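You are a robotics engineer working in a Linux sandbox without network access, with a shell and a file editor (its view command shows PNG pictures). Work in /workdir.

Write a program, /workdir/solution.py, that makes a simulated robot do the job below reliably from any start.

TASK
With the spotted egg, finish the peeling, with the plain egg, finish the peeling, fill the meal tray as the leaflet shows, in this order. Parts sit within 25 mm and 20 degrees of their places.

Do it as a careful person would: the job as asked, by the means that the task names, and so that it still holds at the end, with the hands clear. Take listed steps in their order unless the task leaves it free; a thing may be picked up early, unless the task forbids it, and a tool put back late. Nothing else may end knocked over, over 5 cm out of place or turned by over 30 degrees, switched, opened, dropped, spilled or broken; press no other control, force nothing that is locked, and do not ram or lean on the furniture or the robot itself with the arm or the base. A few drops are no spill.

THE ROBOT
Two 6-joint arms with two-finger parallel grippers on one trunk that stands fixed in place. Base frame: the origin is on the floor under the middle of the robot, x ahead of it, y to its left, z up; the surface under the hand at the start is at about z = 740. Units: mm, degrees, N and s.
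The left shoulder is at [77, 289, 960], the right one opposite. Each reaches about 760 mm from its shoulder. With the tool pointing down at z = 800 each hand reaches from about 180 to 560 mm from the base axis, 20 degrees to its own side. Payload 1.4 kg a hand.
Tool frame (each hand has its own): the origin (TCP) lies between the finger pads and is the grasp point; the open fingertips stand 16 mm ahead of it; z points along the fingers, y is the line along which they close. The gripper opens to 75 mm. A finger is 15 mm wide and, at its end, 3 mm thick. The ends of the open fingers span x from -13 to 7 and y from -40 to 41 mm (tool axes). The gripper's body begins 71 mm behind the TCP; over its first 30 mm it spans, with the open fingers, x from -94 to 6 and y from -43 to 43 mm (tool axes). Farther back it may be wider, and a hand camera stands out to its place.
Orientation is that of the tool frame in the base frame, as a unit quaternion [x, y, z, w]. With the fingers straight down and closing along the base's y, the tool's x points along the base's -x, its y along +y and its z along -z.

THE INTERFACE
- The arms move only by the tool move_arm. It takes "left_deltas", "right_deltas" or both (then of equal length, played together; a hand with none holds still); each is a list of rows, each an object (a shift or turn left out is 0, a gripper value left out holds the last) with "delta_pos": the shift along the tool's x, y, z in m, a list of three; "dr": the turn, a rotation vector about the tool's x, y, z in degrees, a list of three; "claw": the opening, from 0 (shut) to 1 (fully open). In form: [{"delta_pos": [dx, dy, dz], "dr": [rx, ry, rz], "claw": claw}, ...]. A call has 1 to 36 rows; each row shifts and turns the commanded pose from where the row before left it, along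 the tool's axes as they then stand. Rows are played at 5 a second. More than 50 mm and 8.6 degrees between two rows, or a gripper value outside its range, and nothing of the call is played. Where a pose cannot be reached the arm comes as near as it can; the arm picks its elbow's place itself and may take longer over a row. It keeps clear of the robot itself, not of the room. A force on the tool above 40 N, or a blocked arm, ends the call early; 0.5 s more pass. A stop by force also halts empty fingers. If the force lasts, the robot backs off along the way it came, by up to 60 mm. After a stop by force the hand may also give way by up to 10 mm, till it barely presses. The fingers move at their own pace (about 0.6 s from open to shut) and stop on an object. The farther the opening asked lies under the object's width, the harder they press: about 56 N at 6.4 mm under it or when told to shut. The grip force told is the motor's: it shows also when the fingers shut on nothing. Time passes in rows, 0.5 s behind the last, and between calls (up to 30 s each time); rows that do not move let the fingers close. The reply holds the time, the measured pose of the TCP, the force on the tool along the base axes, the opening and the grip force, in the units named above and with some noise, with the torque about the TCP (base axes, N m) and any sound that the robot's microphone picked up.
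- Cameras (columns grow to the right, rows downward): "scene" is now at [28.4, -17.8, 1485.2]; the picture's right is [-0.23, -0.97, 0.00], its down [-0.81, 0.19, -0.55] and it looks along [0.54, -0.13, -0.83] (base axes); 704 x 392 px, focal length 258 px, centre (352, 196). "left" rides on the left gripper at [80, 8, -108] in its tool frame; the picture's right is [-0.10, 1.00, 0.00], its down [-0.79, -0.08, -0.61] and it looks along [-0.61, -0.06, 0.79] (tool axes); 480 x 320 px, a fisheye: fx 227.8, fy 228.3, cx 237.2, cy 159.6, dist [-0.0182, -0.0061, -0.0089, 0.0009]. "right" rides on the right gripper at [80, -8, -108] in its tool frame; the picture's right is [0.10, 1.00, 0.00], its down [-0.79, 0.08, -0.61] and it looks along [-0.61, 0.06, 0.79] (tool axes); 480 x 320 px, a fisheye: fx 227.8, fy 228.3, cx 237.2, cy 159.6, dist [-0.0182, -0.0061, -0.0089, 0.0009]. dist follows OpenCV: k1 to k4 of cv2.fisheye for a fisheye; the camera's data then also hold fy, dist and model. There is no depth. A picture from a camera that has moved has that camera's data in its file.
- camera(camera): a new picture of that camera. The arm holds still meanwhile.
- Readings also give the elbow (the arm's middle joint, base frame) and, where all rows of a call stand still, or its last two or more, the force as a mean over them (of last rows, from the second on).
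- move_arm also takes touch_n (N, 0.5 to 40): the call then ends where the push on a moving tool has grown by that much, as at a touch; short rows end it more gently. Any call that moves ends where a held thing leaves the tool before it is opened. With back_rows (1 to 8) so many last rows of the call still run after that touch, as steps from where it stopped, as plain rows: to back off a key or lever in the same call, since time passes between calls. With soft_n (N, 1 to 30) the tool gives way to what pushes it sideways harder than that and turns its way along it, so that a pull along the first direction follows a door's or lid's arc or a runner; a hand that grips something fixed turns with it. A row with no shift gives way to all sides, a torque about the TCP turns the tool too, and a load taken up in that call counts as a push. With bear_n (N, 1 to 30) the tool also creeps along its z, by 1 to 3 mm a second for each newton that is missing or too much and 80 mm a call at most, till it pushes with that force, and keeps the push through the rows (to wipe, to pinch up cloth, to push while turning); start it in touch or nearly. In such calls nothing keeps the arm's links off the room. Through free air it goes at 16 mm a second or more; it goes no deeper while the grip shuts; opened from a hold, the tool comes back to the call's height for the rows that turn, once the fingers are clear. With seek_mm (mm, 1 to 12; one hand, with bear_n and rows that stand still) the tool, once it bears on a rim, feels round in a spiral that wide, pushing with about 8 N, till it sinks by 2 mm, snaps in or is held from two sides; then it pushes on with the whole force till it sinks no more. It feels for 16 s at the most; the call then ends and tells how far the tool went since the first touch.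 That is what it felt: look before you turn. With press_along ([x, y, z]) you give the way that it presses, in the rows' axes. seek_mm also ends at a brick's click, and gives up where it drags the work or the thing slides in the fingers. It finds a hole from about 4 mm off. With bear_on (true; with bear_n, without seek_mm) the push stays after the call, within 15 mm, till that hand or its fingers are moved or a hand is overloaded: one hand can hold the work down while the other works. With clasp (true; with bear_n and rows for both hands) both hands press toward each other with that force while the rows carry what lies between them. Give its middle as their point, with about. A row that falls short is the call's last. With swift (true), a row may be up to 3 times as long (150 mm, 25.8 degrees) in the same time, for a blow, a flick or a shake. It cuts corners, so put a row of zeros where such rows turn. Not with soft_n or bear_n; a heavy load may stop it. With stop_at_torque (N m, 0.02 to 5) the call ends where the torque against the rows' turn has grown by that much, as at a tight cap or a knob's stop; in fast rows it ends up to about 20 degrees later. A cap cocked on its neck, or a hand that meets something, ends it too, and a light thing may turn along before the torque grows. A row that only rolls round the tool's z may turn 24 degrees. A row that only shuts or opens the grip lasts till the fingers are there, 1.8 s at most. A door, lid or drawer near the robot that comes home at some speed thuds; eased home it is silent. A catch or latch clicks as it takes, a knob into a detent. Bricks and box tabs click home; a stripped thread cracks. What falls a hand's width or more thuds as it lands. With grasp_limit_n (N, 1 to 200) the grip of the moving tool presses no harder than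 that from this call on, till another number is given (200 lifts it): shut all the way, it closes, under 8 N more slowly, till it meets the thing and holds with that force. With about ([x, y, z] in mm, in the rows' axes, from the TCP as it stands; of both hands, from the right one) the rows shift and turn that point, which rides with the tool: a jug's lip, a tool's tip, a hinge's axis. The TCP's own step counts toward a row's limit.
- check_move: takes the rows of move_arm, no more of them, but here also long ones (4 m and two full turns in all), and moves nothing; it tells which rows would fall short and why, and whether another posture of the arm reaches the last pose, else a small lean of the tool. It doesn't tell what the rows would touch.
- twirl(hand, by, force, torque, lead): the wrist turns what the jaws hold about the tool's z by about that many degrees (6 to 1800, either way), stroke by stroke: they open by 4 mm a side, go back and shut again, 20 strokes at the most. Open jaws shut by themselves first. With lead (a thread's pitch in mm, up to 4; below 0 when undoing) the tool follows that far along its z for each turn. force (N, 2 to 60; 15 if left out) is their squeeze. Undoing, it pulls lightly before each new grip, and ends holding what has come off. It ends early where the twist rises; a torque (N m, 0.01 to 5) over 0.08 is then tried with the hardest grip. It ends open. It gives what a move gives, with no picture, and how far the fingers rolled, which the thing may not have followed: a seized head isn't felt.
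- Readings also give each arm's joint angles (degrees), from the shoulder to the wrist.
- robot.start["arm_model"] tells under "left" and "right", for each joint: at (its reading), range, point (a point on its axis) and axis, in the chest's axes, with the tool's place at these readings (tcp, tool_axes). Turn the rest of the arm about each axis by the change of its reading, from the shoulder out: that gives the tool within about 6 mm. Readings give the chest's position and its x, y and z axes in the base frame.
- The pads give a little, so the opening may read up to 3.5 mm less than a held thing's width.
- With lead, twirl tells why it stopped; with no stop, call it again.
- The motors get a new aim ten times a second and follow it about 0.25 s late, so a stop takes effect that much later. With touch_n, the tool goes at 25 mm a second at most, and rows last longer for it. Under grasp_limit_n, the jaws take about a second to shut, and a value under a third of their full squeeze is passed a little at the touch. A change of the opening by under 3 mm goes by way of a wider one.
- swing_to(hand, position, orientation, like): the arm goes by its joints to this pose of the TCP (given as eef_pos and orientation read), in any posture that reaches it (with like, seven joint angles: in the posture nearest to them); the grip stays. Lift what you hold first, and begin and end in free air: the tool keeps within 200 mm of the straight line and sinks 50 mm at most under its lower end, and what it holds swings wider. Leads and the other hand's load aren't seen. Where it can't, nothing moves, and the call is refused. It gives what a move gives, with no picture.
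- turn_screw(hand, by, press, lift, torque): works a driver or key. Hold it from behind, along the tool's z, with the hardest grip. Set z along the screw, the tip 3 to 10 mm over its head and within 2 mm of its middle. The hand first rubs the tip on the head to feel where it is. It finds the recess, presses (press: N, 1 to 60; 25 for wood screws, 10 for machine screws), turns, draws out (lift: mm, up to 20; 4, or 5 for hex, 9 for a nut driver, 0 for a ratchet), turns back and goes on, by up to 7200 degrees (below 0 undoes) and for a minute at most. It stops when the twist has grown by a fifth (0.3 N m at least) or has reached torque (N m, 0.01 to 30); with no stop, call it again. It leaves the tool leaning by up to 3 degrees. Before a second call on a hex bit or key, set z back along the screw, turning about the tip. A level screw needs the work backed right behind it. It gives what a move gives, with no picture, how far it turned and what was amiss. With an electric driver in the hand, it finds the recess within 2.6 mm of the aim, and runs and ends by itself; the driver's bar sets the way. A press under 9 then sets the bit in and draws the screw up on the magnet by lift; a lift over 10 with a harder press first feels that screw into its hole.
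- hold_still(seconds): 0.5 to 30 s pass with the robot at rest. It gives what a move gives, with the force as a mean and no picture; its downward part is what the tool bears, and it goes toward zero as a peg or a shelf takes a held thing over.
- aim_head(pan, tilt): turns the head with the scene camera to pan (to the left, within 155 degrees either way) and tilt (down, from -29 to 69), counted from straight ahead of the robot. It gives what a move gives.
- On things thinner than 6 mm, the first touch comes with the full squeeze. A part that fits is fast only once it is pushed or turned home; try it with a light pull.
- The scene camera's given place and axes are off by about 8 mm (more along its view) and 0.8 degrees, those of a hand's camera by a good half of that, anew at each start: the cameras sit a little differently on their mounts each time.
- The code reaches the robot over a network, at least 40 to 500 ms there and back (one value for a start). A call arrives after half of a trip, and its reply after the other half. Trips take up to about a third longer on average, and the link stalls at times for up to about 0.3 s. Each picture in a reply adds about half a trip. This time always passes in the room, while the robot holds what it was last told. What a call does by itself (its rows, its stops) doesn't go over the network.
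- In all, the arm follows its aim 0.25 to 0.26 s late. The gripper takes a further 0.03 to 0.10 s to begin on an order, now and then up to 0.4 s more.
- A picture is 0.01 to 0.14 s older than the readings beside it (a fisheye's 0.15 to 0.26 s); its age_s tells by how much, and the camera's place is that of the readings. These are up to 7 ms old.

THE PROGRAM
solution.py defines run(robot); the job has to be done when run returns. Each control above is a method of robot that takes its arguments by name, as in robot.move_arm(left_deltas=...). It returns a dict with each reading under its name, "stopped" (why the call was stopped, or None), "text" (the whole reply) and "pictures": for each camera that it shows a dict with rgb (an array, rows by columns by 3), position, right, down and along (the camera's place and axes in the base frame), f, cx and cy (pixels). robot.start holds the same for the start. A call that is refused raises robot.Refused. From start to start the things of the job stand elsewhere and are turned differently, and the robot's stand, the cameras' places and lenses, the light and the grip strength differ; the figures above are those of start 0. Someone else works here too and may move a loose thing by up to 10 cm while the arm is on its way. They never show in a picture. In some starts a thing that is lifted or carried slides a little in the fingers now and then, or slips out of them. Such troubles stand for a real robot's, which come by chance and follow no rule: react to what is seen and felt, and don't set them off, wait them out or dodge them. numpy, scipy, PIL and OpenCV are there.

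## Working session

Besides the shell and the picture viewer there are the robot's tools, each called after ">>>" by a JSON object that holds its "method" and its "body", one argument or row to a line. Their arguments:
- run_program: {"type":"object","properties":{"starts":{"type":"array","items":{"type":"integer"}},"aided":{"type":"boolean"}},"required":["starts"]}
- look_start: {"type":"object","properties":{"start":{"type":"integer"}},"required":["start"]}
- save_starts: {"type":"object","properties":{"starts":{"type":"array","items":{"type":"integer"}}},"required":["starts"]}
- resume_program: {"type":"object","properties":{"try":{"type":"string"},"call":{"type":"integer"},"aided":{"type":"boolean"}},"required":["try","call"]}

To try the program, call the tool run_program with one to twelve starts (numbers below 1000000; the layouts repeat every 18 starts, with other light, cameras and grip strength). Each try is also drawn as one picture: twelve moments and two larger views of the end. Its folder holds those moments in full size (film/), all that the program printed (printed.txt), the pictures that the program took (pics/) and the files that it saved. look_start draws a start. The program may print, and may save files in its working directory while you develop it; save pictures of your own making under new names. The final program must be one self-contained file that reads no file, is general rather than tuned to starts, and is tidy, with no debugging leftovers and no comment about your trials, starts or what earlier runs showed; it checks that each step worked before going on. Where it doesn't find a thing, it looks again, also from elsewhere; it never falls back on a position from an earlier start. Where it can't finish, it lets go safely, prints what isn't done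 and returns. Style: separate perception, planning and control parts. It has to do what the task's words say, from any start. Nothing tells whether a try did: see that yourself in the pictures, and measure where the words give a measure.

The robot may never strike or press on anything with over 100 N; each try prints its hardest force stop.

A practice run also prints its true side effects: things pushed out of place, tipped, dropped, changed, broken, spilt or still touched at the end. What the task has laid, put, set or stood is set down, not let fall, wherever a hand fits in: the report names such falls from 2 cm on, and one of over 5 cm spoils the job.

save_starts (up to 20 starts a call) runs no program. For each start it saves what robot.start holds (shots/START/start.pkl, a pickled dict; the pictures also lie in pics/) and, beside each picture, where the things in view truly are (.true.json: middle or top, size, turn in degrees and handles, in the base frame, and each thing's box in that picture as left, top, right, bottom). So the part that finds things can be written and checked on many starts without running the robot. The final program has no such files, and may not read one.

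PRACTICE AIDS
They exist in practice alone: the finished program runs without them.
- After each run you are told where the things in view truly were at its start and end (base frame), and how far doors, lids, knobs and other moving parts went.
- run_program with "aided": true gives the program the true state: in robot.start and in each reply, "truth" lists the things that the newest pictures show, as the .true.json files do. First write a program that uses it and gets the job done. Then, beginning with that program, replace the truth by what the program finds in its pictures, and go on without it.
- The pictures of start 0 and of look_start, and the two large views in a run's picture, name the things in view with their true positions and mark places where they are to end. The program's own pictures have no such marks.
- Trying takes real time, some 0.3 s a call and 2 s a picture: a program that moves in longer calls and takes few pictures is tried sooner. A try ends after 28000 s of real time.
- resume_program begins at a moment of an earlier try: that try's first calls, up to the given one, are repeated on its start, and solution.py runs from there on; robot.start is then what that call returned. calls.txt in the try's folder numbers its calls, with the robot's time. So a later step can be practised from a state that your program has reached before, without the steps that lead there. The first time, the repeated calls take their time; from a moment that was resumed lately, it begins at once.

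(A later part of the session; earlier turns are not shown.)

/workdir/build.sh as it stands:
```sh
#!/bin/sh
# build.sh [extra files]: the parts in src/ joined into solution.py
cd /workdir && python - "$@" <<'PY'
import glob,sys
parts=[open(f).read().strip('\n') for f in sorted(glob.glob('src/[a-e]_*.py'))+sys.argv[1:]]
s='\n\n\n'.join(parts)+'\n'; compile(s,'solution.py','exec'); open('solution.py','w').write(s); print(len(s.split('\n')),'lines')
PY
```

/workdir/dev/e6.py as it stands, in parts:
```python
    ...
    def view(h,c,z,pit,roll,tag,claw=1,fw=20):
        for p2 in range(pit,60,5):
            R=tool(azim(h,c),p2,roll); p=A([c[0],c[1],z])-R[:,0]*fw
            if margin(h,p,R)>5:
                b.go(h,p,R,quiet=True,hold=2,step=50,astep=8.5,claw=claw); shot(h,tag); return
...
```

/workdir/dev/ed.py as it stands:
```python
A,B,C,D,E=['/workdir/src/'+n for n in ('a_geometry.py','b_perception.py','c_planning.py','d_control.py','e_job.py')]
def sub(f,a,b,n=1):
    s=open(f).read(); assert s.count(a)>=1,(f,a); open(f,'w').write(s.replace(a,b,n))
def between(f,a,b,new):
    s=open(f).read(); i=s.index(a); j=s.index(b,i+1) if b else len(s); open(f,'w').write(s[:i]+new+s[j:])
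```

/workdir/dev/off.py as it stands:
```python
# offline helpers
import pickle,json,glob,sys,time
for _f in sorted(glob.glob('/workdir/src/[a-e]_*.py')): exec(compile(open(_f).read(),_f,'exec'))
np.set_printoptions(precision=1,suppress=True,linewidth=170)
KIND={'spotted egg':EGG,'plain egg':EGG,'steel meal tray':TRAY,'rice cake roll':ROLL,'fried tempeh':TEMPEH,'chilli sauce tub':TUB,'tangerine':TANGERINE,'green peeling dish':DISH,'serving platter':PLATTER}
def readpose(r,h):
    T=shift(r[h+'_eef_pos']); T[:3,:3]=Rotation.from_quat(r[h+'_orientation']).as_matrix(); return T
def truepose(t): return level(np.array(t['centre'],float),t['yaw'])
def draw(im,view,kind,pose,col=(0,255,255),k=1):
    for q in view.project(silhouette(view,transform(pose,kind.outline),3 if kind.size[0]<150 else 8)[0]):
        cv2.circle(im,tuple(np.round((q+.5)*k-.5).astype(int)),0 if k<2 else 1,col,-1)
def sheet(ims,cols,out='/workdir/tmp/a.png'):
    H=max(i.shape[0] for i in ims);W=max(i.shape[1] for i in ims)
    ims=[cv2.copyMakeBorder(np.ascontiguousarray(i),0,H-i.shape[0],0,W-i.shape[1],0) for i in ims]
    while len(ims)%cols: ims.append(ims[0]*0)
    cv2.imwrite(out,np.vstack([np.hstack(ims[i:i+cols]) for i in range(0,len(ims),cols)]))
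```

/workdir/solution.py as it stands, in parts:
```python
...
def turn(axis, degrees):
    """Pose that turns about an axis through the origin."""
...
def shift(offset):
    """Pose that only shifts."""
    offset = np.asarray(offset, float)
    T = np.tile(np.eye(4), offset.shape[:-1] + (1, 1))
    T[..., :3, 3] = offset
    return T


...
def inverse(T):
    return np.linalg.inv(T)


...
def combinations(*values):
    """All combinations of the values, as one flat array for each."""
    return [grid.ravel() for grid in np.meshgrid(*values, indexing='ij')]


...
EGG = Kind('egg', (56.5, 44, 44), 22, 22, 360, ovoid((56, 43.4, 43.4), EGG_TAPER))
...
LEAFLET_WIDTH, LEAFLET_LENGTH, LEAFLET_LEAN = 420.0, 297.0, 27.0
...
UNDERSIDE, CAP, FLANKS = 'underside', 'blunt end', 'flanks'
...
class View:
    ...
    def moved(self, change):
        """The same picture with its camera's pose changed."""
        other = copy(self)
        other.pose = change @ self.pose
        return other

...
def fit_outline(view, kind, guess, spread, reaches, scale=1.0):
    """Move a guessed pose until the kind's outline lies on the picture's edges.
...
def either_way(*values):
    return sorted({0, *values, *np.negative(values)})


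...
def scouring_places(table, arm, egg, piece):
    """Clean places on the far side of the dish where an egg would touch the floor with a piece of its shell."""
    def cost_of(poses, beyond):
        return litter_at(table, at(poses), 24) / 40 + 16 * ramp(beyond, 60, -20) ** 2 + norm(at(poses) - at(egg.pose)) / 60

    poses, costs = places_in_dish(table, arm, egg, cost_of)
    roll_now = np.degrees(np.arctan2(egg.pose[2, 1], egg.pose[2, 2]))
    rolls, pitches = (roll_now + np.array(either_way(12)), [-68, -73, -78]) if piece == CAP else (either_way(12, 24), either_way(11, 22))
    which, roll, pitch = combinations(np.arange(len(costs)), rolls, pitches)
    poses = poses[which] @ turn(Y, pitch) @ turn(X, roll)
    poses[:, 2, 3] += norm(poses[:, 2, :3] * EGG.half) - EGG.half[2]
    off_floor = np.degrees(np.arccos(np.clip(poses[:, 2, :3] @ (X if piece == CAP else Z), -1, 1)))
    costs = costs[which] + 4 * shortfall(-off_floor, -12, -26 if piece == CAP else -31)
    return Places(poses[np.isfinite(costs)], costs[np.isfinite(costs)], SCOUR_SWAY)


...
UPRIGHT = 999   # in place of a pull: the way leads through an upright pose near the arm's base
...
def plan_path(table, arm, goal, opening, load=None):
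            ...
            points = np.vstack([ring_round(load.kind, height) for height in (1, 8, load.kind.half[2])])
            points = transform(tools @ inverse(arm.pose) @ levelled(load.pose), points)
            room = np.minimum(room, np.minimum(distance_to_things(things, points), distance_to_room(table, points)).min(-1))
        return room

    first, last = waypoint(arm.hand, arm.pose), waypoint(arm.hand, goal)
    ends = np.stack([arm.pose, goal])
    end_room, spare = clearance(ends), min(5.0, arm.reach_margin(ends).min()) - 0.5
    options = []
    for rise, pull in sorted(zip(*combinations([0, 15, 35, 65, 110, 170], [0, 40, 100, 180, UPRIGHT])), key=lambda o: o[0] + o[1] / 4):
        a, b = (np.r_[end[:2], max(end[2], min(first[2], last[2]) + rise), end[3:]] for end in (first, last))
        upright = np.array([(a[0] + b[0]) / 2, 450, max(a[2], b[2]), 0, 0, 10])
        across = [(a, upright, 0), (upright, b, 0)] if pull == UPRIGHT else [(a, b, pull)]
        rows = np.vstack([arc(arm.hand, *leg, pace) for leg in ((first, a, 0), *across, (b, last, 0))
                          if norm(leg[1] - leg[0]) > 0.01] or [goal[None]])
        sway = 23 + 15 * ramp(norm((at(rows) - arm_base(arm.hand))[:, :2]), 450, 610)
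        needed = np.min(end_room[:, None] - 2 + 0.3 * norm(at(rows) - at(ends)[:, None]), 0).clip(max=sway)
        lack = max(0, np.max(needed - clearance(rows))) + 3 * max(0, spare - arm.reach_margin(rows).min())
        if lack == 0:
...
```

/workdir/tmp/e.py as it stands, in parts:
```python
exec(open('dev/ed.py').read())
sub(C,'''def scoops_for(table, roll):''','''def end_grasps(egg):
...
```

```bash
cd /workdir; ./build.sh; python - <<'EOF'
import ast,re,collections
s=open('solution.py').read(); t=ast.parse(s)
words=collections.Counter(re.findall(r'[A-Za-z_]\w*',s))
defs=set()
for n in ast.walk(t):
    if isinstance(n,(ast.FunctionDef,ast.ClassDef)): defs.add(n.name)
    if isinstance(n,ast.Name) and isinstance(n.ctx,ast.Store): defs.add(n.id)
    if isinstance(n,ast.Attribute) and isinstance(n.ctx,ast.Store): defs.add(n.attr)
    if isinstance(n,ast.alias): defs.add((n.asname or n.name).split('.')[0])
print('once:',[d for d in defs if words[d]<2])
for f in ast.walk(t):
    if isinstance(f,ast.FunctionDef):
        loads={n.id for n in ast.walk(f) if isinstance(n,ast.Name) and isinstance(n.ctx,ast.Load)}
        stores={n.id for n in ast.walk(f) if isinstance(n,ast.Name) and isinstance(n.ctx,ast.Store)}|{a.arg for a in f.args.args}
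        u=stores-loads-{'_','self'}
        if u: print(f.name,u)
print([ (i+1,len(l)) for i,l in enumerate(s.split('\n')) if len(l)>130])
print(sum(len(l)>120 for l in s.split('\n')))
EOF
head -400 src/b_perception.py
```

```text
2574 lines
once: ['__add__', '__getitem__']
scouring {'fine'}
resting {'fine'}
[(797, 134), (974, 138), (1714, 137), (1802, 135)]
45

# ======================================================================
# Perception
# ======================================================================

TABLE_TINT = np.array([-0.20, 0.21])    # log(red / green), log(blue / green) where steel is neutral
WORK_AREA = np.array([[200.0, -680.0], [920.0, 520.0]])
SEARCH_REACH = 130.0                    # how far from its last place a hand's camera looks for a thing
FOOD_REACHES = (12, 7, 4, 2.5, 2)       # how many pixels away a fit looks for edges, round by round
VESSEL_REACHES = (20, *FOOD_REACHES)


def camera_pose(picture):
    u, _, vt = np.linalg.svd(np.array([picture['right'], picture['down'], picture['along']], float).T)
    T = shift(picture['position'])
    T[:3, :3] = u @ vt
    return T


def sample(image, pixels):
    """Values of an image at pixel places; zero outside it."""
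    return map_coordinates(np.asarray(image, np.float32), [pixels[..., 1], pixels[..., 0]], order=1, cval=0)


class View:
    """One picture with its camera's model and its colours."""

    def __init__(self, picture, pose, tint=TABLE_TINT):
        self.rgb = np.asarray(picture['rgb'])[..., :3]
        self.pose = pose
        self.focal = np.array([picture['f'], picture.get('fy', picture['f'])], float)
        self.centre = np.array([picture['cx'], picture['cy']], float)
        self.fisheye = np.array(picture['dist'], float) if picture.get('model') == 'fisheye' else None
        smooth = cv2.GaussianBlur(self.rgb.astype(np.float32), (0, 0), 0.6)
        self.brightness = smooth.max(-1)
        self.log_brightness = np.log(self.brightness + 6)
        logs = np.log(smooth + 6)
        self.log_red = logs[..., 0]
        ratios = logs[..., [0, 2]] - logs[..., [1]]
        self.tint = self._table_tint(ratios, tint)
        self.red, self.blue = np.moveaxis(ratios - self.tint + TABLE_TINT, -1, 0)
        black = (self.brightness < 12) | ((self.brightness < 50) & (np.hypot(self.red, self.blue) < 0.14))
        self.seen = cv2.dilate(black.astype(np.uint8), np.ones((3, 3))) == 0

    def _table_tint(self, ratios, fallback):
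        """The table's colour in this picture, which gives the white balance."""
        rows, columns = (grid.astype(int) for grid in combinations(*(np.arange(0, n, 4) for n in ratios.shape[:2])))
        pixels = np.c_[columns, rows]
        ground = self.on_plane(pixels, TABLE_Z)[:, :2]
        usable = ((ground > WORK_AREA[0]) & (ground < WORK_AREA[1])).all(1) & (self.brightness[rows, columns] > 40)
        colours = ratios[rows, columns][usable]
        blueness = colours[:, 1] - colours[:, 0]
        blueness[colours[:, 1] < -0.04] = 0
        if np.sum(blueness > 0.18) < 120:
            return fallback
        return np.median(colours[blueness > np.percentile(blueness[blueness > 0.18], 80) - 0.06], 0)

    def moved(self, change):
        """The same picture with its camera's pose changed."""
        other = copy(self)
        other.pose = change @ self.pose
        return other

    def _distort(self, angle):
        return 1 + np.polyval(np.r_[self.fisheye[::-1], 0], angle ** 2)

    def project(self, points):
        local = (points - at(self.pose)) @ self.pose[:3, :3]
        if self.fisheye is None:
            return local[..., :2] / np.maximum(local[..., 2:], 1e-3) * self.focal + self.centre
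        angle = np.minimum(np.arctan2(norm(local[..., :2]), local[..., 2]), 1.5)
        return unit(local[..., :2]) * (angle * self._distort(angle))[..., None] * self.focal + self.centre

    def rays(self, pixels):
        plane = (pixels - self.centre) / self.focal
        if self.fisheye is None:
            local = unit(np.concatenate([plane, np.ones_like(plane[..., :1])], -1))
        else:
            angle = norm(plane)
            for _ in range(6):
                angle = norm(plane) / self._distort(angle)
            local = np.concatenate([unit(plane) * np.sin(angle)[..., None], np.cos(angle)[..., None]], -1)
        return local @ self.pose[:3, :3].T

    def along_to_plane(self, directions, z):
        return at(self.pose) + directions * (z - at(self.pose)[2]) / np.minimum(directions[..., 2:], -1e-3)

    def on_plane(self, pixels, z):
        return self.along_to_plane(self.rays(pixels), z)

    def hide(self, points, margin=2):
        """Mark what lies behind a convex body as not seen."""
        mask = np.zeros(self.seen.shape, np.uint8)
        cv2.fillPoly(mask, [np.round(self.project(silhouette(self, points)[0])).astype(np.int32)], 1)
        self.seen = self.seen & (cv2.dilate(mask, np.ones((2 * margin + 1,) * 2)) == 0)

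    @cached_property
    def orange(self):
        """Egg shell, tempeh and tangerine, with spots and glints filled in."""
        orange = (ramp(self.red - self.blue, 0.2, 0.55) * ramp(self.red, 0.02, 0.16)
                  * ramp(self.red + self.blue, 0.5, 0.3))
        return cv2.morphologyEx(orange, cv2.MORPH_CLOSE, np.ones((3, 3))) if self.fisheye is not None else orange

    @cached_property
    def pale(self):
        """Egg white, the inside of loose shell, steel and paper."""
        return ramp(self.red, -0.3, -0.08) * ramp(self.blue, 0.14, 0.06) * (1 - self.orange)

    def colour_of(self, kind):
        """How well each pixel's colour suits a kind, from 0 to 1."""
        red, blue = self.red, self.blue
        if kind is TRAY:
            return ramp(np.hypot(red, blue), 0.27, 0.05)
        if kind is PLATTER:
            return ramp(np.hypot(red - 0.07, blue + 0.13), 0.27, 0.05)
        if kind is DISH:
            return ramp(red + blue, -0.05, -0.45) * ramp(red - blue, 0.2, 0.05)
        if kind is ROLL:
            return ramp(red + blue, -0.08, -0.5) * ramp(red, 0.14, 0.02) * ramp(red - blue, -0.05, 0.15)
        if kind is TUB:
            return ramp(red + blue, 0.08, 0.7)
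        if kind is EGG:
            return self.orange + 0.5 * self.pale
        return self.orange


# ---------------------------------------------------------------- outlines

def silhouette(view, points, spacing=3.0):
    """Evenly spaced points on the silhouette of a convex body, and its direction there."""
    offsets = points - at(view.pose)
    ahead = unit(unit(offsets).mean(0))
    across = unit(np.cross(ahead, np.eye(3)[np.argmin(abs(ahead))]))
    flat = np.c_[offsets @ across, offsets @ np.cross(ahead, across)] / np.maximum(offsets @ ahead, 1.0)[:, None]
    hull = cv2.convexHull((flat * 1000).astype(np.float32), returnPoints=False)[:, 0]
    return along_loop(points[hull], spacing)


def along_loop(corners, spacing):
    loop = np.vstack([corners, corners[:1]])
    run = np.r_[0, np.cumsum(norm(np.diff(loop, axis=0)))]
    stations = np.linspace(0, run[-1], max(24, int(run[-1] / spacing)), endpoint=False)

    def point(where):
        return np.stack([np.interp(where % run[-1], run, column) for column in loop.T], -1)

    return point(stations), unit(point(stations + 1.5) - point(stations - 1.5))


def image_normals(view, points, directions, inside):
    """Pixels of points on an edge, and the unit normals there that lead away from `inside`."""
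    pixels = view.project(points)
    tangents = unit(view.project(points + directions) - pixels)
    normals = np.c_[tangents[:, 1], -tangents[:, 0]]
    away = pixels - view.project(points + 2 * unit(inside - points))
    return pixels, normals * np.where(dot(normals, away) < 0, -1, 1)[:, None]


def find_steps(image, seen, pixels, normals, reach, least, either_way=False):
    """Along each normal, the place where the image falls most steeply; and which places count."""
    offsets = np.arange(-reach - 2.5, reach + 2.6, 0.5)
    line = pixels[:, None] + normals[:, None] * offsets[:, None]
    kernel = np.array([1, 2, 2, 2, 0, -2, -2, -2, -1]) / 7
    window = np.lib.stride_tricks.sliding_window_view
    fall = window(sample(image, line), len(kernel), axis=1) @ kernel
    fall = abs(fall) if either_way else fall
    fall[~window(sample(seen, line) > 0.99, len(kernel), axis=1).all(-1)] = np.nan
    offsets = offsets[4:-4]
    peak = np.nan_to_num(fall * (1 - 0.3 * (offsets / reach) ** 2)).argmax(1).clip(1, len(offsets) - 2)
    before, top, after = (fall[np.arange(len(pixels)), peak + k] for k in (-1, 0, 1))
    found = (top > least) & (top > 0.95 * before) & (top > 0.95 * after)
    fine = np.nan_to_num(0.25 * (before - after) / np.minimum(before - 2 * top + after, -1e-6)).clip(-0.5, 0.5)
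    return pixels + normals * (offsets[peak] + fine)[:, None], found


def tray_seams():
    """Points, directions and middles of the edges of the tray's compartments (its own frame)."""
    _, _, corner, hollows = HOLLOWS[TRAY]
    loops = [rounded_rectangle(length, width, corner, TRAY.half[2]) + [x, y, 0] for x, y, length, width in hollows]
    seams = [(*along_loop(loop, 8.0), loop.mean(0)) for loop in loops]
    return np.concatenate([np.broadcast_arrays(*seam) for seam in seams], 1)


TRAY_SEAMS = tray_seams()


def seams_in_view(view, pose):
    """Points on the tray's seams, their pixels and the normals there."""
    points, directions, middles = TRAY_SEAMS
    points = transform(pose, points)
    return points, *image_normals(view, points, transform(attitude(pose), directions), transform(pose, middles))


def in_sight(view, pixels, normals):
    return np.minimum(sample(view.seen, pixels - 3 * normals), sample(view.seen, pixels + 3 * normals)) > 0.99


def outline_of(view, kind, pose):
    """Points whose silhouette has a thing's colour. The tub has that on its label and, from the side, on its wall."""
    if kind is TUB:
        to_camera = unit(transform(inverse(pose), at(view.pose)[None]))
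        wall = transform(pose, 19 * unit(to_camera * [1, 1, 0]) - 5 * Z)
        if to_camera[0, 2] < 0.65 and sample(view.seen, view.project(wall))[0] > 0.5:
            return transform(pose, TUB_FROM_SIDE)
    return transform(pose, kind.outline)


def outline_edges(view, kind, pose, reach):
    """Points on a thing's outline, the picture's edges near them, the normals there,
    which edges were found, and how surely each should show: an egg's white and the tub's lid are faint."""
    body = outline_of(view, kind, pose)
    points, directions = silhouette(view, body, max(2.5, kind.size[0] / 55))
    pixels, normals = image_normals(view, points, directions, body.mean(0))
    visible = in_sight(view, pixels, normals)
    local = transform(inverse(pose), points)
    if kind is EGG:
        faint = is_bare(local)
        edges, found = find_steps(view.orange, view.seen, pixels, normals, reach, 0.3)
        white_edges, white_found = find_steps(view.log_red, view.seen, pixels, normals, min(reach, 5), 0.12)
        edges[faint], found[faint] = white_edges[faint], white_found[faint]
    else:
        faint = (local[:, 2] > 3.5) & (kind is TUB and local[:, 2].min() < 0)
        edges, found = find_steps(view.colour_of(kind), view.seen, pixels, normals, reach, 0.15)
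    return points, edges, normals, found, visible * np.where(faint & ~found, 0.3, 1)


def inner_edges(view, kind, pose, reach):
    """Like outline_edges, for the edges within the outline: the tray's seams and the edge of an egg's shell."""
    if kind is TRAY and reach <= 4:
        points, pixels, normals = seams_in_view(view, pose)
        edges, found = find_steps(view.log_brightness, view.seen, pixels, normals, reach, 0.06, True)
        yield points[found], edges[found], normals[found]
    if kind is EGG:
        corners = SHELL_EDGE * [0.7, 1]
        run = np.r_[0, np.cumsum(norm(np.diff(corners, axis=0)))]
        around, from_tip = (np.interp(np.arange(0, run[-1], 4), run, column) for column in SHELL_EDGE.T)
        points, outward = on_egg(around, from_tip)
        points, outward = transform(pose, points), transform(attitude(pose), outward)
        directions = unit(np.gradient(points, axis=0))
        pixels, normals = image_normals(view, points, directions, points + np.cross(outward, directions))
        edges, found = find_steps(view.orange, view.seen, pixels, normals, reach, 0.3, True)
        found &= dot(outward, unit(at(view.pose) - points)) > 0.35
        yield points[found], edges[found], normals[found]


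@dataclass
class Fit:
    pose: np.ndarray
    agreeing: float     # share of the visible outline that lies on an edge
    visible: float      # share of the outline that is visible


def fit_outline(view, kind, guess, spread, reaches, scale=1.0):
    """Move a guessed pose until the kind's outline lies on the picture's edges.
    `spread` holds the likely errors of the guess: three shifts and three turns."""
    sized = guess * [scale, scale, scale, 1]
    step = np.zeros(6)
    firmness = np.diag(1 / np.square(spread, dtype=float))
    for reach in reaches:
        pose = nudged(sized, step)
        points, edges, normals, found, visible = outline_edges(view, kind, pose, reach)
        parts = [(points[found], edges[found], normals[found]), *inner_edges(view, kind, pose, reach)]
        points, edges, normals = (np.vstack(column) for column in zip(*parts))
        local = transform(inverse(pose), points)
        softness = max(0.6, reach / 4)
        for _ in range(5):
            trials = nudged(sized, step + np.vstack([np.zeros(6), 0.05 * np.eye(6)]))
            misses = dot(view.project(transform(trials, local)) - edges, normals)
            slopes = (misses[1:] - misses[0]) / 0.05
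            weighted = slopes * min(0.4, 12 / (len(points) + 1)) / (softness ** 2 + misses[0] ** 2)
            step = step - np.linalg.solve(weighted @ slopes.T + firmness, weighted @ misses[0] + firmness @ step)
    agreeing = np.sum(abs(misses[0, :found.sum()]) < 1 + view.focal[0] / norm(at(guess) - at(view.pose)))
    return Fit(nudged(guess, step), min(1.0, agreeing / max(visible.sum(), 1)), visible.mean())


def seam_strength(view, pose, offsets=np.zeros((1, 3))):
    """How sharply the picture changes across the tray's seams, for each offset from a pose."""
    points, _, normals = seams_in_view(view, pose)
    sides = view.project(points + offsets[:, None]) + np.array([1.2, -1.2])[:, None, None, None] * normals
    steps, seen = abs(np.subtract(*sample(view.log_brightness, sides))), sample(view.seen, sides).min(0)
    return dot(steps.clip(max=0.2), seen) / (seen.sum(-1) + 10)


def fit_tray(view, guess, spread):
    """Fit of the tray by its outline and its seams. A part of the outline leaves it free
    to slide, so fits also start from the places nearby where the seams show best."""
    offsets = ground_grid(np.zeros(3), 16, 1.6).reshape(-1, 3)
    strength, fits = seam_strength(view, guess, offsets), [fit_outline(view, TRAY, guess, spread, VESSEL_REACHES)]
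    for _ in range(3):
        best = offsets[strength.argmax()]
        fits.append(fit_outline(view, TRAY, shift(best) @ guess, spread, (4, 4, 2.5, 2)))
        strength[norm(offsets - best) < 6] = 0
    fit = max(fits, key=lambda fit: seam_strength(view, fit.pose)[0] * (1 + fit.agreeing))
    return Fit(fit.pose, (fit.agreeing + ramp(seam_strength(view, fit.pose)[0], 0.06, 0.15)) / 2,
               (fit.visible + sample(view.seen, seams_in_view(view, fit.pose)[1]).mean()) / 2)


# ---------------------------------------------------------------- searching

def footprint(view, body, grid):
    """Mask of the grid points that a convex body covers in the picture."""
    cell = grid[1, 0, 0] - grid[0, 0, 0]
    shadow = (view.along_to_plane(unit(body - at(view.pose)), grid[0, 0, 2]) - grid[0, 0])[:, 1::-1] / cell
    mask = np.zeros(grid.shape[:2], np.uint8)
    cv2.fillConvexPoly(mask, cv2.convexHull(np.round(shadow.clip(-999, 999) * 16).astype(np.int32)), 1, shift=4)
    return mask


def correlate(image, template):
    return cv2.filter2D(image.astype(np.float32), -1, template.astype(np.float32), borderType=cv2.BORDER_CONSTANT)


def behind_leaflet(view, leaflet, points):
    """Which points the leaflet, with its printed foods, hides from the camera."""
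    face = inverse(leaflet @ turn(Y, LEAFLET_LEAN))
    points, camera = transform(face, points), at(face @ view.pose)
    share = camera[0] / np.minimum(camera[0] - points[..., :1], -1e-6)
    crossing = camera + share * (points - camera)
    return (points[..., 0] > 0) & (abs(crossing[..., 1]) < LEAFLET_WIDTH / 2 + 10) & (crossing[..., 2] < LEAFLET_LENGTH + 10)


def search(view, kind, middle, reach, leaflet=None, most=4):
    """Level poses within `reach` of `middle` whose silhouette has the kind's colour, best first."""
    cell = (5.0 if kind in HOLLOWS else 2.5) * (1 if view.fisheye is not None else 1.3)
    radius = 1.25 * np.hypot(*kind.half[:2]) + 18
    grid = ground_grid(middle, np.add(reach, radius), cell)
    pixels = view.project(grid)
    seen = sample(view.seen, pixels)
    if leaflet is not None:
        seen *= ~behind_leaflet(view, leaflet, grid)
    colour = sample(view.colour_of(kind), pixels) * seen
    patch = ground_grid(middle, radius, cell)
    yaws = np.arange(0, min(kind.period, 180), {ROLL: 10, TEMPEH: 15, EGG: 30}.get(kind, 6)) if kind.period else [0]
    scores = []
    for yaw in yaws:
        inside = footprint(view, outline_of(view, kind, level(middle, yaw)), patch)
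        ring = cv2.dilate(inside, np.ones((7, 7))) - cv2.dilate(inside, np.ones((3, 3)))
        scores.append(correlate(2 * colour - seen, inside / inside.sum())
                      - 0.7 * correlate(ramp(colour, 0.5, 1), ring / ring.sum()))
    best = np.where((abs(grid - middle)[..., :2] <= reach).all(-1), np.max(scores, 0), -1)
    hits = []
    while len(hits) < most and best.max() > 0.05:
        spot = np.unravel_index(best.argmax(), best.shape)
        pose = level(grid[spot], yaws[np.argmax([score[spot] for score in scores])])
        hits.append((float(best[spot]), pose))
        best[(abs(transform(inverse(pose), grid)) < 1.3 * kind.half).all(-1)] = -1
    return hits


def tray_direction(view, pose):
    """The empty tray's pose or the same turned half round, whichever leaves the floors free of edges."""
    steepness = np.hypot(*np.gradient(view.log_brightness))
    floors = ground_grid(np.zeros(3), TRAY.half[:2], 4.0).reshape(-1, 3)
    floors = floors[hollow_distance(TRAY, floors + 100 * Z) < -16]

    def roughness(candidate):
        pixels = view.project(transform(candidate, floors))
        return dot(sample(steepness, pixels), sample(view.seen, pixels)) / (sample(view.seen, pixels).sum() + 1)

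    return min((pose, pose @ turn(Z, 180)), key=roughness)


def leaflet_points(across, up):
    """Points on the leaflet's face (its own frame) from shares of its half width and its length."""
    lean = np.radians(LEAFLET_LEAN)
    up = np.asarray(up) * LEAFLET_LENGTH
    return np.c_[up * np.sin(lean), np.asarray(across) * LEAFLET_WIDTH / 2, up * np.cos(lean)]


def find_leaflet(view):
    """Pose of the leaflet: a pale board with the blue table before it and beside its foot."""
    face = leaflet_points(*combinations(np.linspace(-0.96, 0.96, 9), [0.03, 0.15, 0.4, 0.9]))
    around = np.vstack([leaflet_points(np.linspace(-1, 1, 16), np.zeros(16)) - 14 * X,
                        leaflet_points(*combinations([-1.05, 1.05], [0.02, 0.06, 0.1, 0.15, 0.2]))])
    blue = cv2.GaussianBlur(ramp(view.blue - view.red, 0.12, 0.3), (0, 0), 1)
    paper = cv2.GaussianBlur(view.pale * ramp(view.brightness / np.percentile(view.brightness, 97), 0.4, 0.9), (0, 0), 1)
    best, span, count = np.array([780.0, -80.0, 0.0]), np.array([180.0, 450.0, 30.0]), (19, 31, 11)
    for _ in range(3):
        x, y, yaw = combinations(*(np.linspace(b - s, b + s, n) for b, s, n in zip(best, span, count)))
        poses = level(np.c_[x, y, np.full(len(x), TABLE_Z)], yaw)
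        score = (sample(paper - blue, view.project(transform(poses, face))).mean(1)
                 + sample(blue, view.project(transform(poses, around))).mean(1))
        best, span, count = np.c_[x, y, yaw][score.argmax()], 3 * span / count, (9, 9, 9)
    return poses[score.argmax()] if score.max() > 0.9 else None


# ---------------------------------------------------------------- eggs and their shell

EGG_POINTS, EGG_NORMALS = on_egg(np.arange(240) * 137.508, np.degrees(np.arccos(np.linspace(-1, 1, 242)[1:-1])))
EGG_BARE = is_bare(EGG_POINTS)
EGG_AREAS = norm(EGG_POINTS / EGG.half ** 2) * EGG.half[1] * 4 / len(EGG_POINTS)


def egg_pixels(view, poses):
    """Pixels of an egg's surface points, and how squarely each faces the camera."""
    points = transform(poses, EGG_POINTS)
    return view.project(points), dot(transform(attitude(poses), EGG_NORMALS), unit(at(view.pose) - points)).clip(0)


def egg_matches(view, poses, offsets):
```

```bash
cd /workdir; tail -n +401 src/b_perception.py
```

```text
    """How well an egg's brown and white match the picture, for each pose and each offset in pixels.
    Brown counts most, since loose shell and steel look like the white."""
    evidence = np.stack([2 * view.orange - 1, 1.4 * view.pale - 1 + 0.3 * view.orange]) * view.seen
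    margin = 1 + np.abs(offsets).max()
    evidence = np.pad(evidence, ((0, 0), (2 * margin,) * 2, (2 * margin,) * 2)).astype(np.float32)
    _, height, width = evidence.shape
    pixels, facing = egg_pixels(view, poses)
    pixels = (np.round(pixels).astype(int) + 2 * margin).clip(margin, [width - margin, height - margin])
    cells = (EGG_BARE * height + pixels[..., 1]) * width + pixels[..., 0]
    weights = (facing * EGG_AREAS).astype(np.float32)
    return np.stack([dot(evidence.take(cells + down * width + right), weights) for right, down in offsets], -1)


def fit_egg(view, egg, position, height_doubt):
    """Fit of an egg that lies near a position. The nearer that is to its last pose,
    the more it is held to its last attitude."""
    expected = egg.pose
    trust = ramp(norm(position - at(expected)), 45, 15)
    yaw, roll = combinations(yaw_of(expected) + np.arange(-180, 180, 15), np.arange(0, 360, 20))
    poses = shift(position) @ turn(Z, yaw) @ turn(X, roll)
    pixel_size = norm(position - at(view.pose)) / view.focal[0]
    offsets = np.round(np.stack(combinations(*[np.arange(-12, 12.1, 3)] * 2), -1) / pixel_size).astype(int)
    matches = egg_matches(view, poses, offsets)

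    def likely(poses):
        alike = np.sum(poses[..., :3, :3] * expected[:3, :3], -2)
        return (0.01 + trust * 0.1) * alike[..., 0] + (0.01 + trust * 0.03) * alike[..., 2]

    scores, fits = matches.max(1), []
    for weight in (1, 1, 0, 0):
        best = np.argmax(scores + weight * likely(poses))
        middle = view.on_plane(view.project(position) + offsets[matches[best].argmax()], position[2])
        frame = level(middle, yaw[best])
        fit = fit_outline(view.moved(inverse(frame)), EGG, turn(X, roll[best]), (5, 5, height_doubt, 12, 5, 12), (5, 3, 2), egg.scale)
        fits.append(replace(fit, pose=frame @ fit.pose))
        scores[(abs(wrap(yaw - yaw[best])) < 25) & (abs(wrap(roll - roll[best])) < 45)] = -9
    return max(fits, key=lambda fit: egg_match(view, fit.pose) + 0.4 * fit.agreeing + likely(fit.pose))


def egg_match(view, pose):
    return egg_matches(view, pose, [(0, 0)])[0]


def spottiness(view, pose):
    """Share of an egg's brown that is dark spots; NaN if too little of it shows."""
    size = int(4.5 * view.focal[0] / norm(at(pose) - at(view.pose))) * 2 + 1
    disc = cv2.getStructuringElement(cv2.MORPH_ELLIPSE, (size, size))
    dips = np.minimum(np.log(cv2.medianBlur(view.rgb[..., 0].copy(), size + 4) + 6.0) - view.log_red,
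                      cv2.morphologyEx(view.log_red, cv2.MORPH_BLACKHAT, disc))
    pixels, facing = egg_pixels(view, pose @ turn(X, np.arange(-6, 7, 3)))
    brown = (facing * sample(view.seen, pixels) > 0.6) & ~EGG_BARE & (sample(view.orange, pixels) > 0.5)
    return np.mean(sample(dips, pixels)[brown] > 0.2) if brown.sum() > 60 else np.nan


def note_litter(view, table):
    """Update the map of loose shell wherever the picture shows the dish's floor."""
    view = copy(view)
    for egg in table.eggs:
        view.hide(transform(egg.pose, 1.12 * EGG.outline))
    points = transform(table.dish.pose, DISH_FLOOR)
    pixels = view.project(points)
    at_rim = view.along_to_plane(unit(points - at(view.pose)), TABLE_Z + DISH.size[2])
    visible = (sample(view.seen, pixels) > 0.99) & (hollow_distance(DISH, transform(inverse(table.dish.pose), at_rim)) < -5)
    shell = (visible * (sample(view.red > -0.25, pixels) > 0.9)).astype(np.uint8)
    table.litter = np.where(visible, cv2.morphologyEx(shell, cv2.MORPH_OPEN, np.ones((3, 3))), table.litter)


def litter_at(table, points, radius):
    """Area (mm²) of the loose shell within a radius of each point, seen from above."""
    disc = norm(ground_grid(np.zeros(3), radius, FLOOR_CELL)) <= radius
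    cells = (transform(inverse(table.dish.pose), points) - DISH_FLOOR[0, 0]) / FLOOR_CELL
    return sample(correlate(table.litter, disc), cells[..., 1::-1]) * FLOOR_CELL ** 2


# ---------------------------------------------------------------- the hand in its own camera

# Corners of an open finger's silhouette near its tip (tool frame): apex, inner edge, outer edge.
FINGER_EDGES = np.array([[10.7, 36.25, 20.0], [-11.0, 37.0, 4.0], [5.0, 46.9, -11.1]])


def mount_error(view, tool):
    """The step (base axes) from the camera's given pose to its true one, judged by where the
    open fingers appear; None if they can't be made out."""
    share = np.linspace(0.33, 1, 12)[:, None]
    lines = [(apex + share * (end - apex), np.tile(unit(end - apex), (12, 1)), apex + share * (other - apex))
             for apex, inner, outer in (transform(tool, FINGER_EDGES * [1, side, 1]) for side in (1, -1))
             for end, other in ((inner, outer), (outer, inner))]
    points, directions, inside = (np.vstack(column) for column in zip(*lines))
    normals = image_normals(view, points, directions, inside)[1]
    darkness = -np.log(view.brightness + 10)
    shifts = np.stack(combinations(*[np.arange(-15, 15.1, 1.5)] * 2, np.arange(-24, 24.1, 4)), -1)
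    shifts = shifts @ view.pose[:3, :3].T
    pixels = view.project(points - shifts[:, None])
    contrast = sample(darkness, pixels - 1.5 * normals) - sample(darkness, pixels + 2 * normals)
    step = np.r_[shifts[contrast.clip(-0.3, 0.3).sum(1).argmax()], 0, 0, 0]

    def finger_pixels(trial):
        return view.project(transform(view.pose @ inverse(nudged(view.pose, trial)), points))

    for reach in (2.5, 1.5):
        edges, found = find_steps(-view.brightness, np.ones_like(darkness), finger_pixels(step), normals, reach, 4)
        fit = least_squares(lambda trial: np.r_[dot(finger_pixels(trial) - edges, normals)[found], trial[3:] / 0.4],
                            step, loss='cauchy', f_scale=0.5)
        step = fit.x
    return step if np.sum(abs(fit.fun[:-3]) < 0.6) > 0.7 * len(points) else None


def hide_hand(view, tool, opening):
    """Mark what the hand's own fingers and body cover."""
    finger = np.array([[8, -0.8, 17], [8, 3, 17], [-8, -0.5, 12], [-70, 0, -36], [8, 0, -60], [8, 30, -52],
                       [8, 33, -62]]) + opening / 2 * Y
    for side in (1, -1):
        view.hide(transform(tool, finger * [1, side, 1]))
    view.hide(transform(tool, np.stack(combinations([-94, 9], [-46, 46], [-110, -57]), -1)))


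# ---------------------------------------------------------------- keeping track of the table

def share_in_view(view, table, thing):
    view = without_rims(view, table, thing.kind, at(thing.pose))
    return sample(view.seen, view.project(silhouette(view, outline_of(view, thing.kind, thing.pose))[0])).mean()


def is_plausible(view, kind, fit, trust=0.0):
    """Whether a fit has the kind's outline and colour. With `trust`, from 0 to 1, less of the outline will do."""
    body = outline_of(view, kind, fit.pose)
    middle = (body.min(0) + body.max(0)) / 2
    shrunk = middle + (body - middle) * (0.93 if kind in HOLLOWS else 0.6)
    pixels = view.project(silhouette(view, shrunk)[0])
    seen = sample(view.seen, pixels)
    coloured = dot(sample(view.colour_of(kind), pixels), seen) > (0.35 if kind is TUB else 0.5) * seen.sum()
    return (coloured and fit.visible > 0.3 and fit.agreeing > (0.5 if kind is EGG else 0.62) - 0.19 * trust
            and (kind is not EGG or egg_match(view, fit.pose) > 0.08))


def turned_like(pose, kind, earlier):
    """Of a level pose and the same turned half round, the one nearer to an earlier pose."""
    flip = earlier is not None and kind.period > 0 and dot(pose[:3, 0], earlier[:3, 0]) < 0
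    return pose @ turn(Z, 180) if flip else pose


def fit_close_up(view, table, thing, guess, doubt):
    """Fit of a thing in a hand's picture, from a guess; `doubt` is that of the view's height and tilt."""
    kind = thing.kind
    if kind is EGG:
        return fit_egg(view, thing, table.at_rest(kind, at(guess)), doubt[0] + 1)
    guess = level(table.at_rest(kind, at(guess)), yaw_of(turned_like(guess, kind, thing.pose)))
    tilt = doubt[1] if kind in HOLLOWS else 0.1
    spread = (15, 15, doubt[0], tilt, tilt, 8 if kind.period else 0.1)
    if kind is TRAY:
        return fit_tray(view, guess, spread)
    return fit_outline(view, kind, guess, spread, VESSEL_REACHES if kind in HOLLOWS else FOOD_REACHES)


def find_close_up(view, table, thing, doubt, reach):
    """Fit of a thing where it last was or, failing that, within reach of there; None if there is none."""
    kind = thing.kind

    def fits_from(guesses, doubt):
        for guess in guesses:
            clear = without_rims(view, table, kind, at(guess))
            fit = fit_close_up(clear, table, thing, guess, doubt)
            taken = any(other is not thing and other.pose is not None and kind not in HOLLOWS
                        and other.distance(at(fit.pose)[None])[0] < 0 for other in table.foods)
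            trust = ramp(norm(at(fit.pose) - at(thing.pose)), 25, 12) * (kind not in HOLLOWS)
            if is_plausible(clear, kind, fit, trust) and not taken:
                yield fit

    def quality(fit):
        turned = abs(wrap(yaw_of(fit.pose) - yaw_of(thing.pose), kind.period or 1))
        strayed = norm(at(fit.pose) - at(thing.pose))
        return fit.agreeing + 0.5 * fit.visible - 0.15 * ramp(turned, 15, 80) - 0.15 * ramp(strayed, 15, 100)

    fits = list(fits_from([thing.pose], doubt))
    if not (fits and fits[0].agreeing > (0.7 if kind is EGG else 0.8)):
        guesses = [pose for _, pose in search(view, kind, at(thing.pose), reach, table.leaflet, 1 if kind in HOLLOWS else 3)]
        if kind in HOLLOWS:
            guesses += [thing.pose] + [shift(at(pose)) @ attitude(thing.pose) for pose in guesses]
            doubt = np.multiply(doubt, 2)
        fits += fits_from(guesses, doubt)
    return max(fits, key=quality, default=None)


def levelling_step(table, thing, pose, tool):
    """The rise and the tilt of the tool that would show a thing, seen at `pose`, level and at rest."""
    position = table.at_rest(thing.kind, at(pose))
    level_pose = level(position, yaw_of(pose)) if thing.kind in HOLLOWS else shift(position) @ attitude(pose)
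    return step_between(tool, level_pose @ inverse(pose) @ tool) * [0, 0, 1, 1, 1, 0]


def note_pose(table, thing, pose):
    """Note where a thing has been seen to rest; what lies in a vessel goes along with it."""
    before, inside, position = thing.pose, table.contents(thing), table.at_rest(thing.kind, at(pose))
    thing.pose = shift(position) @ attitude(pose) if thing.kind is EGG else level(position, yaw_of(pose))
    for food in inside:
        food.pose = thing.pose @ inverse(before) @ food.pose


def steadied(view, egg, fit):
    """The pose of an egg's fit; if the egg lies as before, with its attitude averaged over the views of it."""
    unmoved = norm(at(fit.pose) - at(egg.pose)) < 14 and angle_between(fit.pose, egg.pose) < 35
    weight = (fit.visible * unit(at(view.pose) - at(fit.pose))[2]) ** 2
    egg.certainty = weight + unmoved * min(egg.certainty, 1.0)
    return nudged(fit.pose, (1 - weight / egg.certainty) * step_between(attitude(fit.pose), attitude(egg.pose)))


def push_back_leaflet(table, food):
    """Correct the leaflet's rough pose where a food, seen from close up, would lie under its edge."""
    if table.leaflet is not None:
        local = transform(inverse(table.leaflet) @ food.pose, food.kind.outline)
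        table.leaflet = table.leaflet @ shift(np.max(local[abs(local[:, 1]) < LEAFLET_WIDTH / 2 - 30, 0] + 8, initial=0).clip(max=25) * X)


def fit_held(view, thing, tool):
    """Pose of a thing between the fingers, where it may have slid or swung; None if it can't be made out."""
    view = view.moved(inverse(tool))
    swing = 12 if thing.kind.period else 3
    fit = fit_outline(view, thing.kind, inverse(tool) @ thing.pose, (1.0, 0.7, 4, 3, swing, 4), FOOD_REACHES, thing.scale)
    return tool @ fit.pose if is_plausible(view, thing.kind, fit) else None


def hide_food(view, food):
    size = 2 * food.kind.half
    body = food.kind.outline if food.kind is not TUB else np.vstack(
        [rounded_rectangle(*size[:2], food.kind.corner, z) for z in (-size[2] / 2, size[2] / 2)])
    view.hide(transform(food.pose, body))


def gap_to(thing, position):
    """How far a position lies beside a thing, seen from above."""
    local = transform(inverse(levelled(thing.pose)), position[None])[0] * [1, 1, 0]
    return prism_distance(local, (*thing.kind.half[:2], 500), thing.kind.corner)


def without_neighbours(view, table, thing):
    """The view with the other foods round a thing marked as hidden."""
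    view = copy(view)
    for other in table.foods:
        if other is not thing and other.pose is not None and norm(at(other.pose) - at(thing.pose)) < 2 * SEARCH_REACH:
            hide_food(view, other)
    return view


def without_rims(view, table, kind, position):
    """The view with what the tray and the platter cover before a food that lies in or behind them marked as hidden."""
    view = copy(view)
    for vessel in (table.tray, table.platter):
        if kind in HOLLOWS or vessel.pose is None or gap_to(vessel, position) > 70:
            continue
        columns, rows = np.meshgrid(*(np.arange(0, n, 2) for n in view.seen.shape[::-1]))
        rim = view.on_plane(np.stack([columns, rows], -1), TABLE_Z + vessel.kind.size[2])
        before = dot(rim - position, unit((at(view.pose) - position) * [1, 1, 0])) > 12
        covered = before & (norm(rim - position) < 100)
        local = transform(inverse(vessel.pose), rim[covered])
        if vessel.covers(position):
            covered[covered] = hollow_distance(vessel.kind, local) > -1
        else:
            covered[covered] = prism_distance(local, vessel.kind.half, vessel.kind.corner) < 1
        view.seen = view.seen & (cv2.resize(covered.astype(np.uint8), view.seen.shape[::-1]) == 0)
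    return view


def is_telling(thing, fit, tool):
    """Whether a fit that wasn't asked for is better than what is known: a vessel's must be
    sure, and a distant food's only tells that it has moved."""
    if thing.kind in HOLLOWS:
        return fit.agreeing > 0.78 and fit.visible > 0.35
    return gap_to(thing, at(tool)) < 80 or norm(at(fit.pose) - at(thing.pose)) > 18


def inspect(view, table, tool, doubt, wanted=(), held=None):
    """Update the things near the hand from a picture of its camera, searching widely for the wanted ones.
    Returns the things shown and the error found in the tool's height and tilt."""
    def near(things, limit):
        close = [thing for thing in things if thing.pose is not None and thing is not held
                 and (thing in wanted or gap_to(thing, at(tool)) < limit)]
        return sorted(close, key=lambda thing: (thing not in wanted, gap_to(thing, at(tool))))

    shown, corrected, gauge = [], tool, None
    for thing in near(table.vessels, 110) + near(table.foods, 140):
        alone = without_neighbours(view, table, thing)
        if thing not in wanted and share_in_view(alone, table, thing) < (0.35 if thing.kind in HOLLOWS else 0.62):
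            continue
        gauged = gauge is not None and gap_to(gauge, at(thing.pose)) < 45
        fit = find_close_up(alone, table, thing, (0.3, 0.3) if gauged else doubt, SEARCH_REACH if thing in wanted else 40)
        if fit is None or thing not in wanted and not is_telling(thing, fit, tool):
            continue
        if gauge is None or thing in wanted[:1] and not gauged:
            change = nudged(corrected, levelling_step(table, thing, fit.pose, corrected)) @ inverse(corrected)
            view, fit.pose, corrected, gauge = view.moved(change), change @ fit.pose, change @ corrected, thing
        note_pose(table, thing, steadied(view, thing, fit) if thing.kind is EGG else fit.pose)
        if thing.kind not in HOLLOWS:
            push_back_leaflet(table, thing)
        shown.append(thing)
    if all(egg in shown and egg not in table.contents(table.tray) for egg in table.eggs):
        tell_eggs_apart(view, table)
    if table.dish in shown:
        note_litter(view, table)
    return shown, step_between(tool, corrected)


def tell_eggs_apart(view, table):
    """Give the eggs, both in view, each other's pose if the plain one has the more spots."""
    spotted, plain = table.eggs
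    if spottiness(view, plain.pose) > spottiness(view, spotted.pose) + 0.025:
        spotted.pose, plain.pose = plain.pose, spotted.pose


def colour_misfit(view, kind, pose):
    """How far the colour at a pose lies from that of the kind, for the kinds that are all orange."""
    typical = {EGG: -0.48, TEMPEH: -0.63, TANGERINE: -0.9}
    pixels = view.project(transform(pose, 0.5 * kind.outline))
    return abs(np.median(sample(view.blue, pixels)) - typical[kind]) if kind in typical else 0.0


def find_alike(view, table, things, ruled_out):
    """Rough poses for things of one colour anywhere on the table, as far as they can be seen."""
    middle, reach = WORK_AREA.mean(0), np.ptp(WORK_AREA, axis=0) / 2
    places, costs = [], {}
    for kind in dict.fromkeys(thing.kind for thing in things):
        for score, pose in search(view, kind, np.r_[middle, TABLE_Z + kind.half[2]], reach, table.leaflet, len(things) + 2):
            position = view.on_plane(view.project(at(pose)), table.at_rest(kind, at(pose))[2])
            fit = fit_outline(view, kind, shift(position) @ attitude(pose), (8, 8, 0.1, 0.1, 0.1, 8), (4, 2.5, 2))
            if score + fit.agreeing < 0.9 or any(norm(position - other) < 36 for other in ruled_out):
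                continue
            place = next((k for k, other in enumerate(places) if norm(other - position) < 36), len(places))
            if place == len(places):
                places.append(position)
            costs[kind, place] = (colour_misfit(view, kind, fit.pose) - score - 0.5 * fit.agreeing, fit.pose)
    matrix = np.full((len(things), len(places) + len(things)), 0.5)
    for row, thing in enumerate(things):
        expected = table.dish.pose if thing.pose is None and thing.kind is EGG else thing.pose
        for place, position in enumerate(places):
            strayed = 0.5 if expected is None else ramp(norm((position - at(expected))[:2]), 0, 200)
            matrix[row, place] = costs.get((thing.kind, place), [9])[0] + 0.8 * strayed
    return {things[row]: costs[things[row].kind, place][1]
            for row, place in zip(*linear_sum_assignment(matrix)) if place < len(places)}


def survey(view, table, wanted, ruled_out=()):
    """Find the wanted things in a wide view of the table, though not at the positions ruled out,
    and return those that it shows. A pose known from close up is kept unless the thing has clearly moved."""
    if table.leaflet is None:
        table.leaflet = find_leaflet(view)
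    shown = []
    for group in ([table.dish], [table.tray], [table.platter], *([food for food in table.foods if food.kind in kinds]
                  for kinds in ((ROLL,), (TUB,), (EGG, TEMPEH, TANGERINE)))):
        poses = find_alike(view, table, group, ruled_out) if set(group) & set(wanted) else {}
        for thing in (thing for thing in poses if thing in wanted):
            shown.append(thing)
            pose = tray_direction(view, poses[thing]) if thing.pose is None and thing.kind is TRAY else poses[thing]
            if thing.pose is None or norm((at(pose) - at(thing.pose))[:2]) > 35:
                note_pose(table, thing, turned_like(pose, thing.kind, thing.pose))
    return shown
```

```bash
cd /workdir; cat > tmp/ed1.py <<'EOF'
exec(open('dev/ed.py').read())
sub(B, '''        fit = fit_outline(view.moved(inverse(frame)), EGG, turn(X, roll[best]), (5, 5, height_doubt, 12, 5, 12), (5, 3, 2), egg.scale)
''', '''        fit = fit_outline(view.moved(inverse(frame)), EGG, turn(X, roll[best]),
                          (5, 5, height_doubt, 12, 5, 12), (5, 3, 2), egg.scale)
''')
sub(B, '''        table.leaflet = table.leaflet @ shift(np.max(local[abs(local[:, 1]) < LEAFLET_WIDTH / 2 - 30, 0] + 8, initial=0).clip(max=25) * X)
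''', '''        overlap = np.max(local[abs(local[:, 1]) < LEAFLET_WIDTH / 2 - 30, 0] + 8, initial=0)
        table.leaflet = table.leaflet @ shift(min(overlap, 25) * X)
''')
sub(C, '''    rolls, pitches = (roll_now + np.array(either_way(12)), [-68, -73, -78]) if piece == CAP else (either_way(12, 24), either_way(11, 22))
''', '''    if piece == CAP:
        rolls, pitches = roll_now + np.array(either_way(12)), [-68, -73, -78]
    else:
        rolls, pitches = either_way(12, 24), either_way(11, 22)
''')
sub(C, '''    options = []
    for rise, pull in sorted(zip(*combinations([0, 15, 35, 65, 110, 170], [0, 40, 100, 180, UPRIGHT])), key=lambda o: o[0] + o[1] / 4):
''', '''    detours = zip(*combinations([0, 15, 35, 65, 110, 170], [0, 40, 100, 180, UPRIGHT]))
    options = []
    for rise, pull in sorted(detours, key=lambda detour: detour[0] + detour[1] / 4):
''')
EOF
python tmp/ed1.py; ./build.sh; awk 'length>130' solution.py; grep -n "print(\|open(\|truth\|time" solution.py; cat dev/endcheck.py; cat dev/endpics.py
```

```text
2580 lines
663:def footprint(view, body, grid):
699:        inside = footprint(view, outline_of(view, kind, level(middle, yaw)), patch)
2085:LAST_LOOK = 28.0            # height above a grasp from which the hand aims for the last time
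2232:        """Bring the open fingers just above a thing, and aim them for the last time."""
2379:                print('Setback:', setback)
2455:        or has been rubbed several times as far as a piece needs."""
2556:        def lower_and_open():
2572:        print('Not done: ' + '; '.join(undone) + '.' if undone else 'Both eggs are peeled and the tray is filled.')
exec(open('/workdir/dev/off.py').read())
KIND={'spotted egg':EGG,'plain egg':EGG,'rice cake roll':ROLL,'fried tempeh':TEMPEH,'chilli sauce tub':TUB,'tangerine':TANGERINE}
for run in sys.argv[1:]:
    L=pickle.load(open(f'/workdir/runs/{run}/looks.pkl','rb')); last={}
    for l in L:
        rolls=[t for t in l['truth'] or [] if 'roll' in t['name']]
        for t in l['truth'] or []: last[t['name']]=t
        if len(rolls)==2: two=rolls
    t=last['steel meal tray']; T=level(t['centre'],t['yaw']); out=[]
    for name,kind,x,y,yaw in MEAL:
        c=two if kind is ROLL else [v for k,v in last.items() if KIND.get(k) is kind and (kind is not EGG or k==name)]
        e=[(transform(inverse(T),np.array([v['centre']]))[0][:2]-[x,y],wrap(v['yaw']-t['yaw']-yaw,180)*(kind.period>0),v.get('tilt',0)) for v in c]
        d,a,tilt=min(e,key=lambda e:norm(e[0])); out.append('%s %2.0f;%3.0f%s'%(name[:4],norm(d),a,'^%.0f'%tilt if tilt>8 else ''))
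    print(run,' | '.join(out))
# endpics.py dish|all cols runs...: enlarged crops of the last film frame
import sys,glob,cv2,numpy as np
ims=[]; what=sys.argv[1]; cols=int(sys.argv[2])
for run in sys.argv[3:]:
    im=cv2.imread(sorted(glob.glob(f'/workdir/runs/{run}/film/*.png'))[-1]); f=im.astype(int)
    g=((f[...,1]>f[...,2]+22)&(f[...,1]>f[...,0]+8)&(f[...,0]>f[...,2]-5)).astype(np.uint8); g=cv2.morphologyEx(g,cv2.MORPH_CLOSE,np.ones((9,9)))
    n,l,st,c=cv2.connectedComponentsWithStats(g); k=1+st[1:,4].argmax(); x,y=c[k].astype(int)
    im=cv2.copyMakeBorder(im,100,100,100,100,0); x+=100; y+=100
    cr=cv2.resize(im[y-36:y+36,x-44:x+44],None,fx=4.8,fy=4.8,interpolation=cv2.INTER_CUBIC) if what=='dish' else cv2.resize(im[y-55:y+85,x-50:x+270],None,fx=2,fy=2,interpolation=cv2.INTER_CUBIC)
    cv2.putText(cr,run,(3,14),0,.5,(255,255,255),1); ims.append(cr)
while len(ims)%cols: ims.append(0*ims[0])
cv2.imwrite('/workdir/tmp/a.png',np.vstack([np.hstack(ims[i:i+cols]) for i in range(0,len(ims),cols)]))
```

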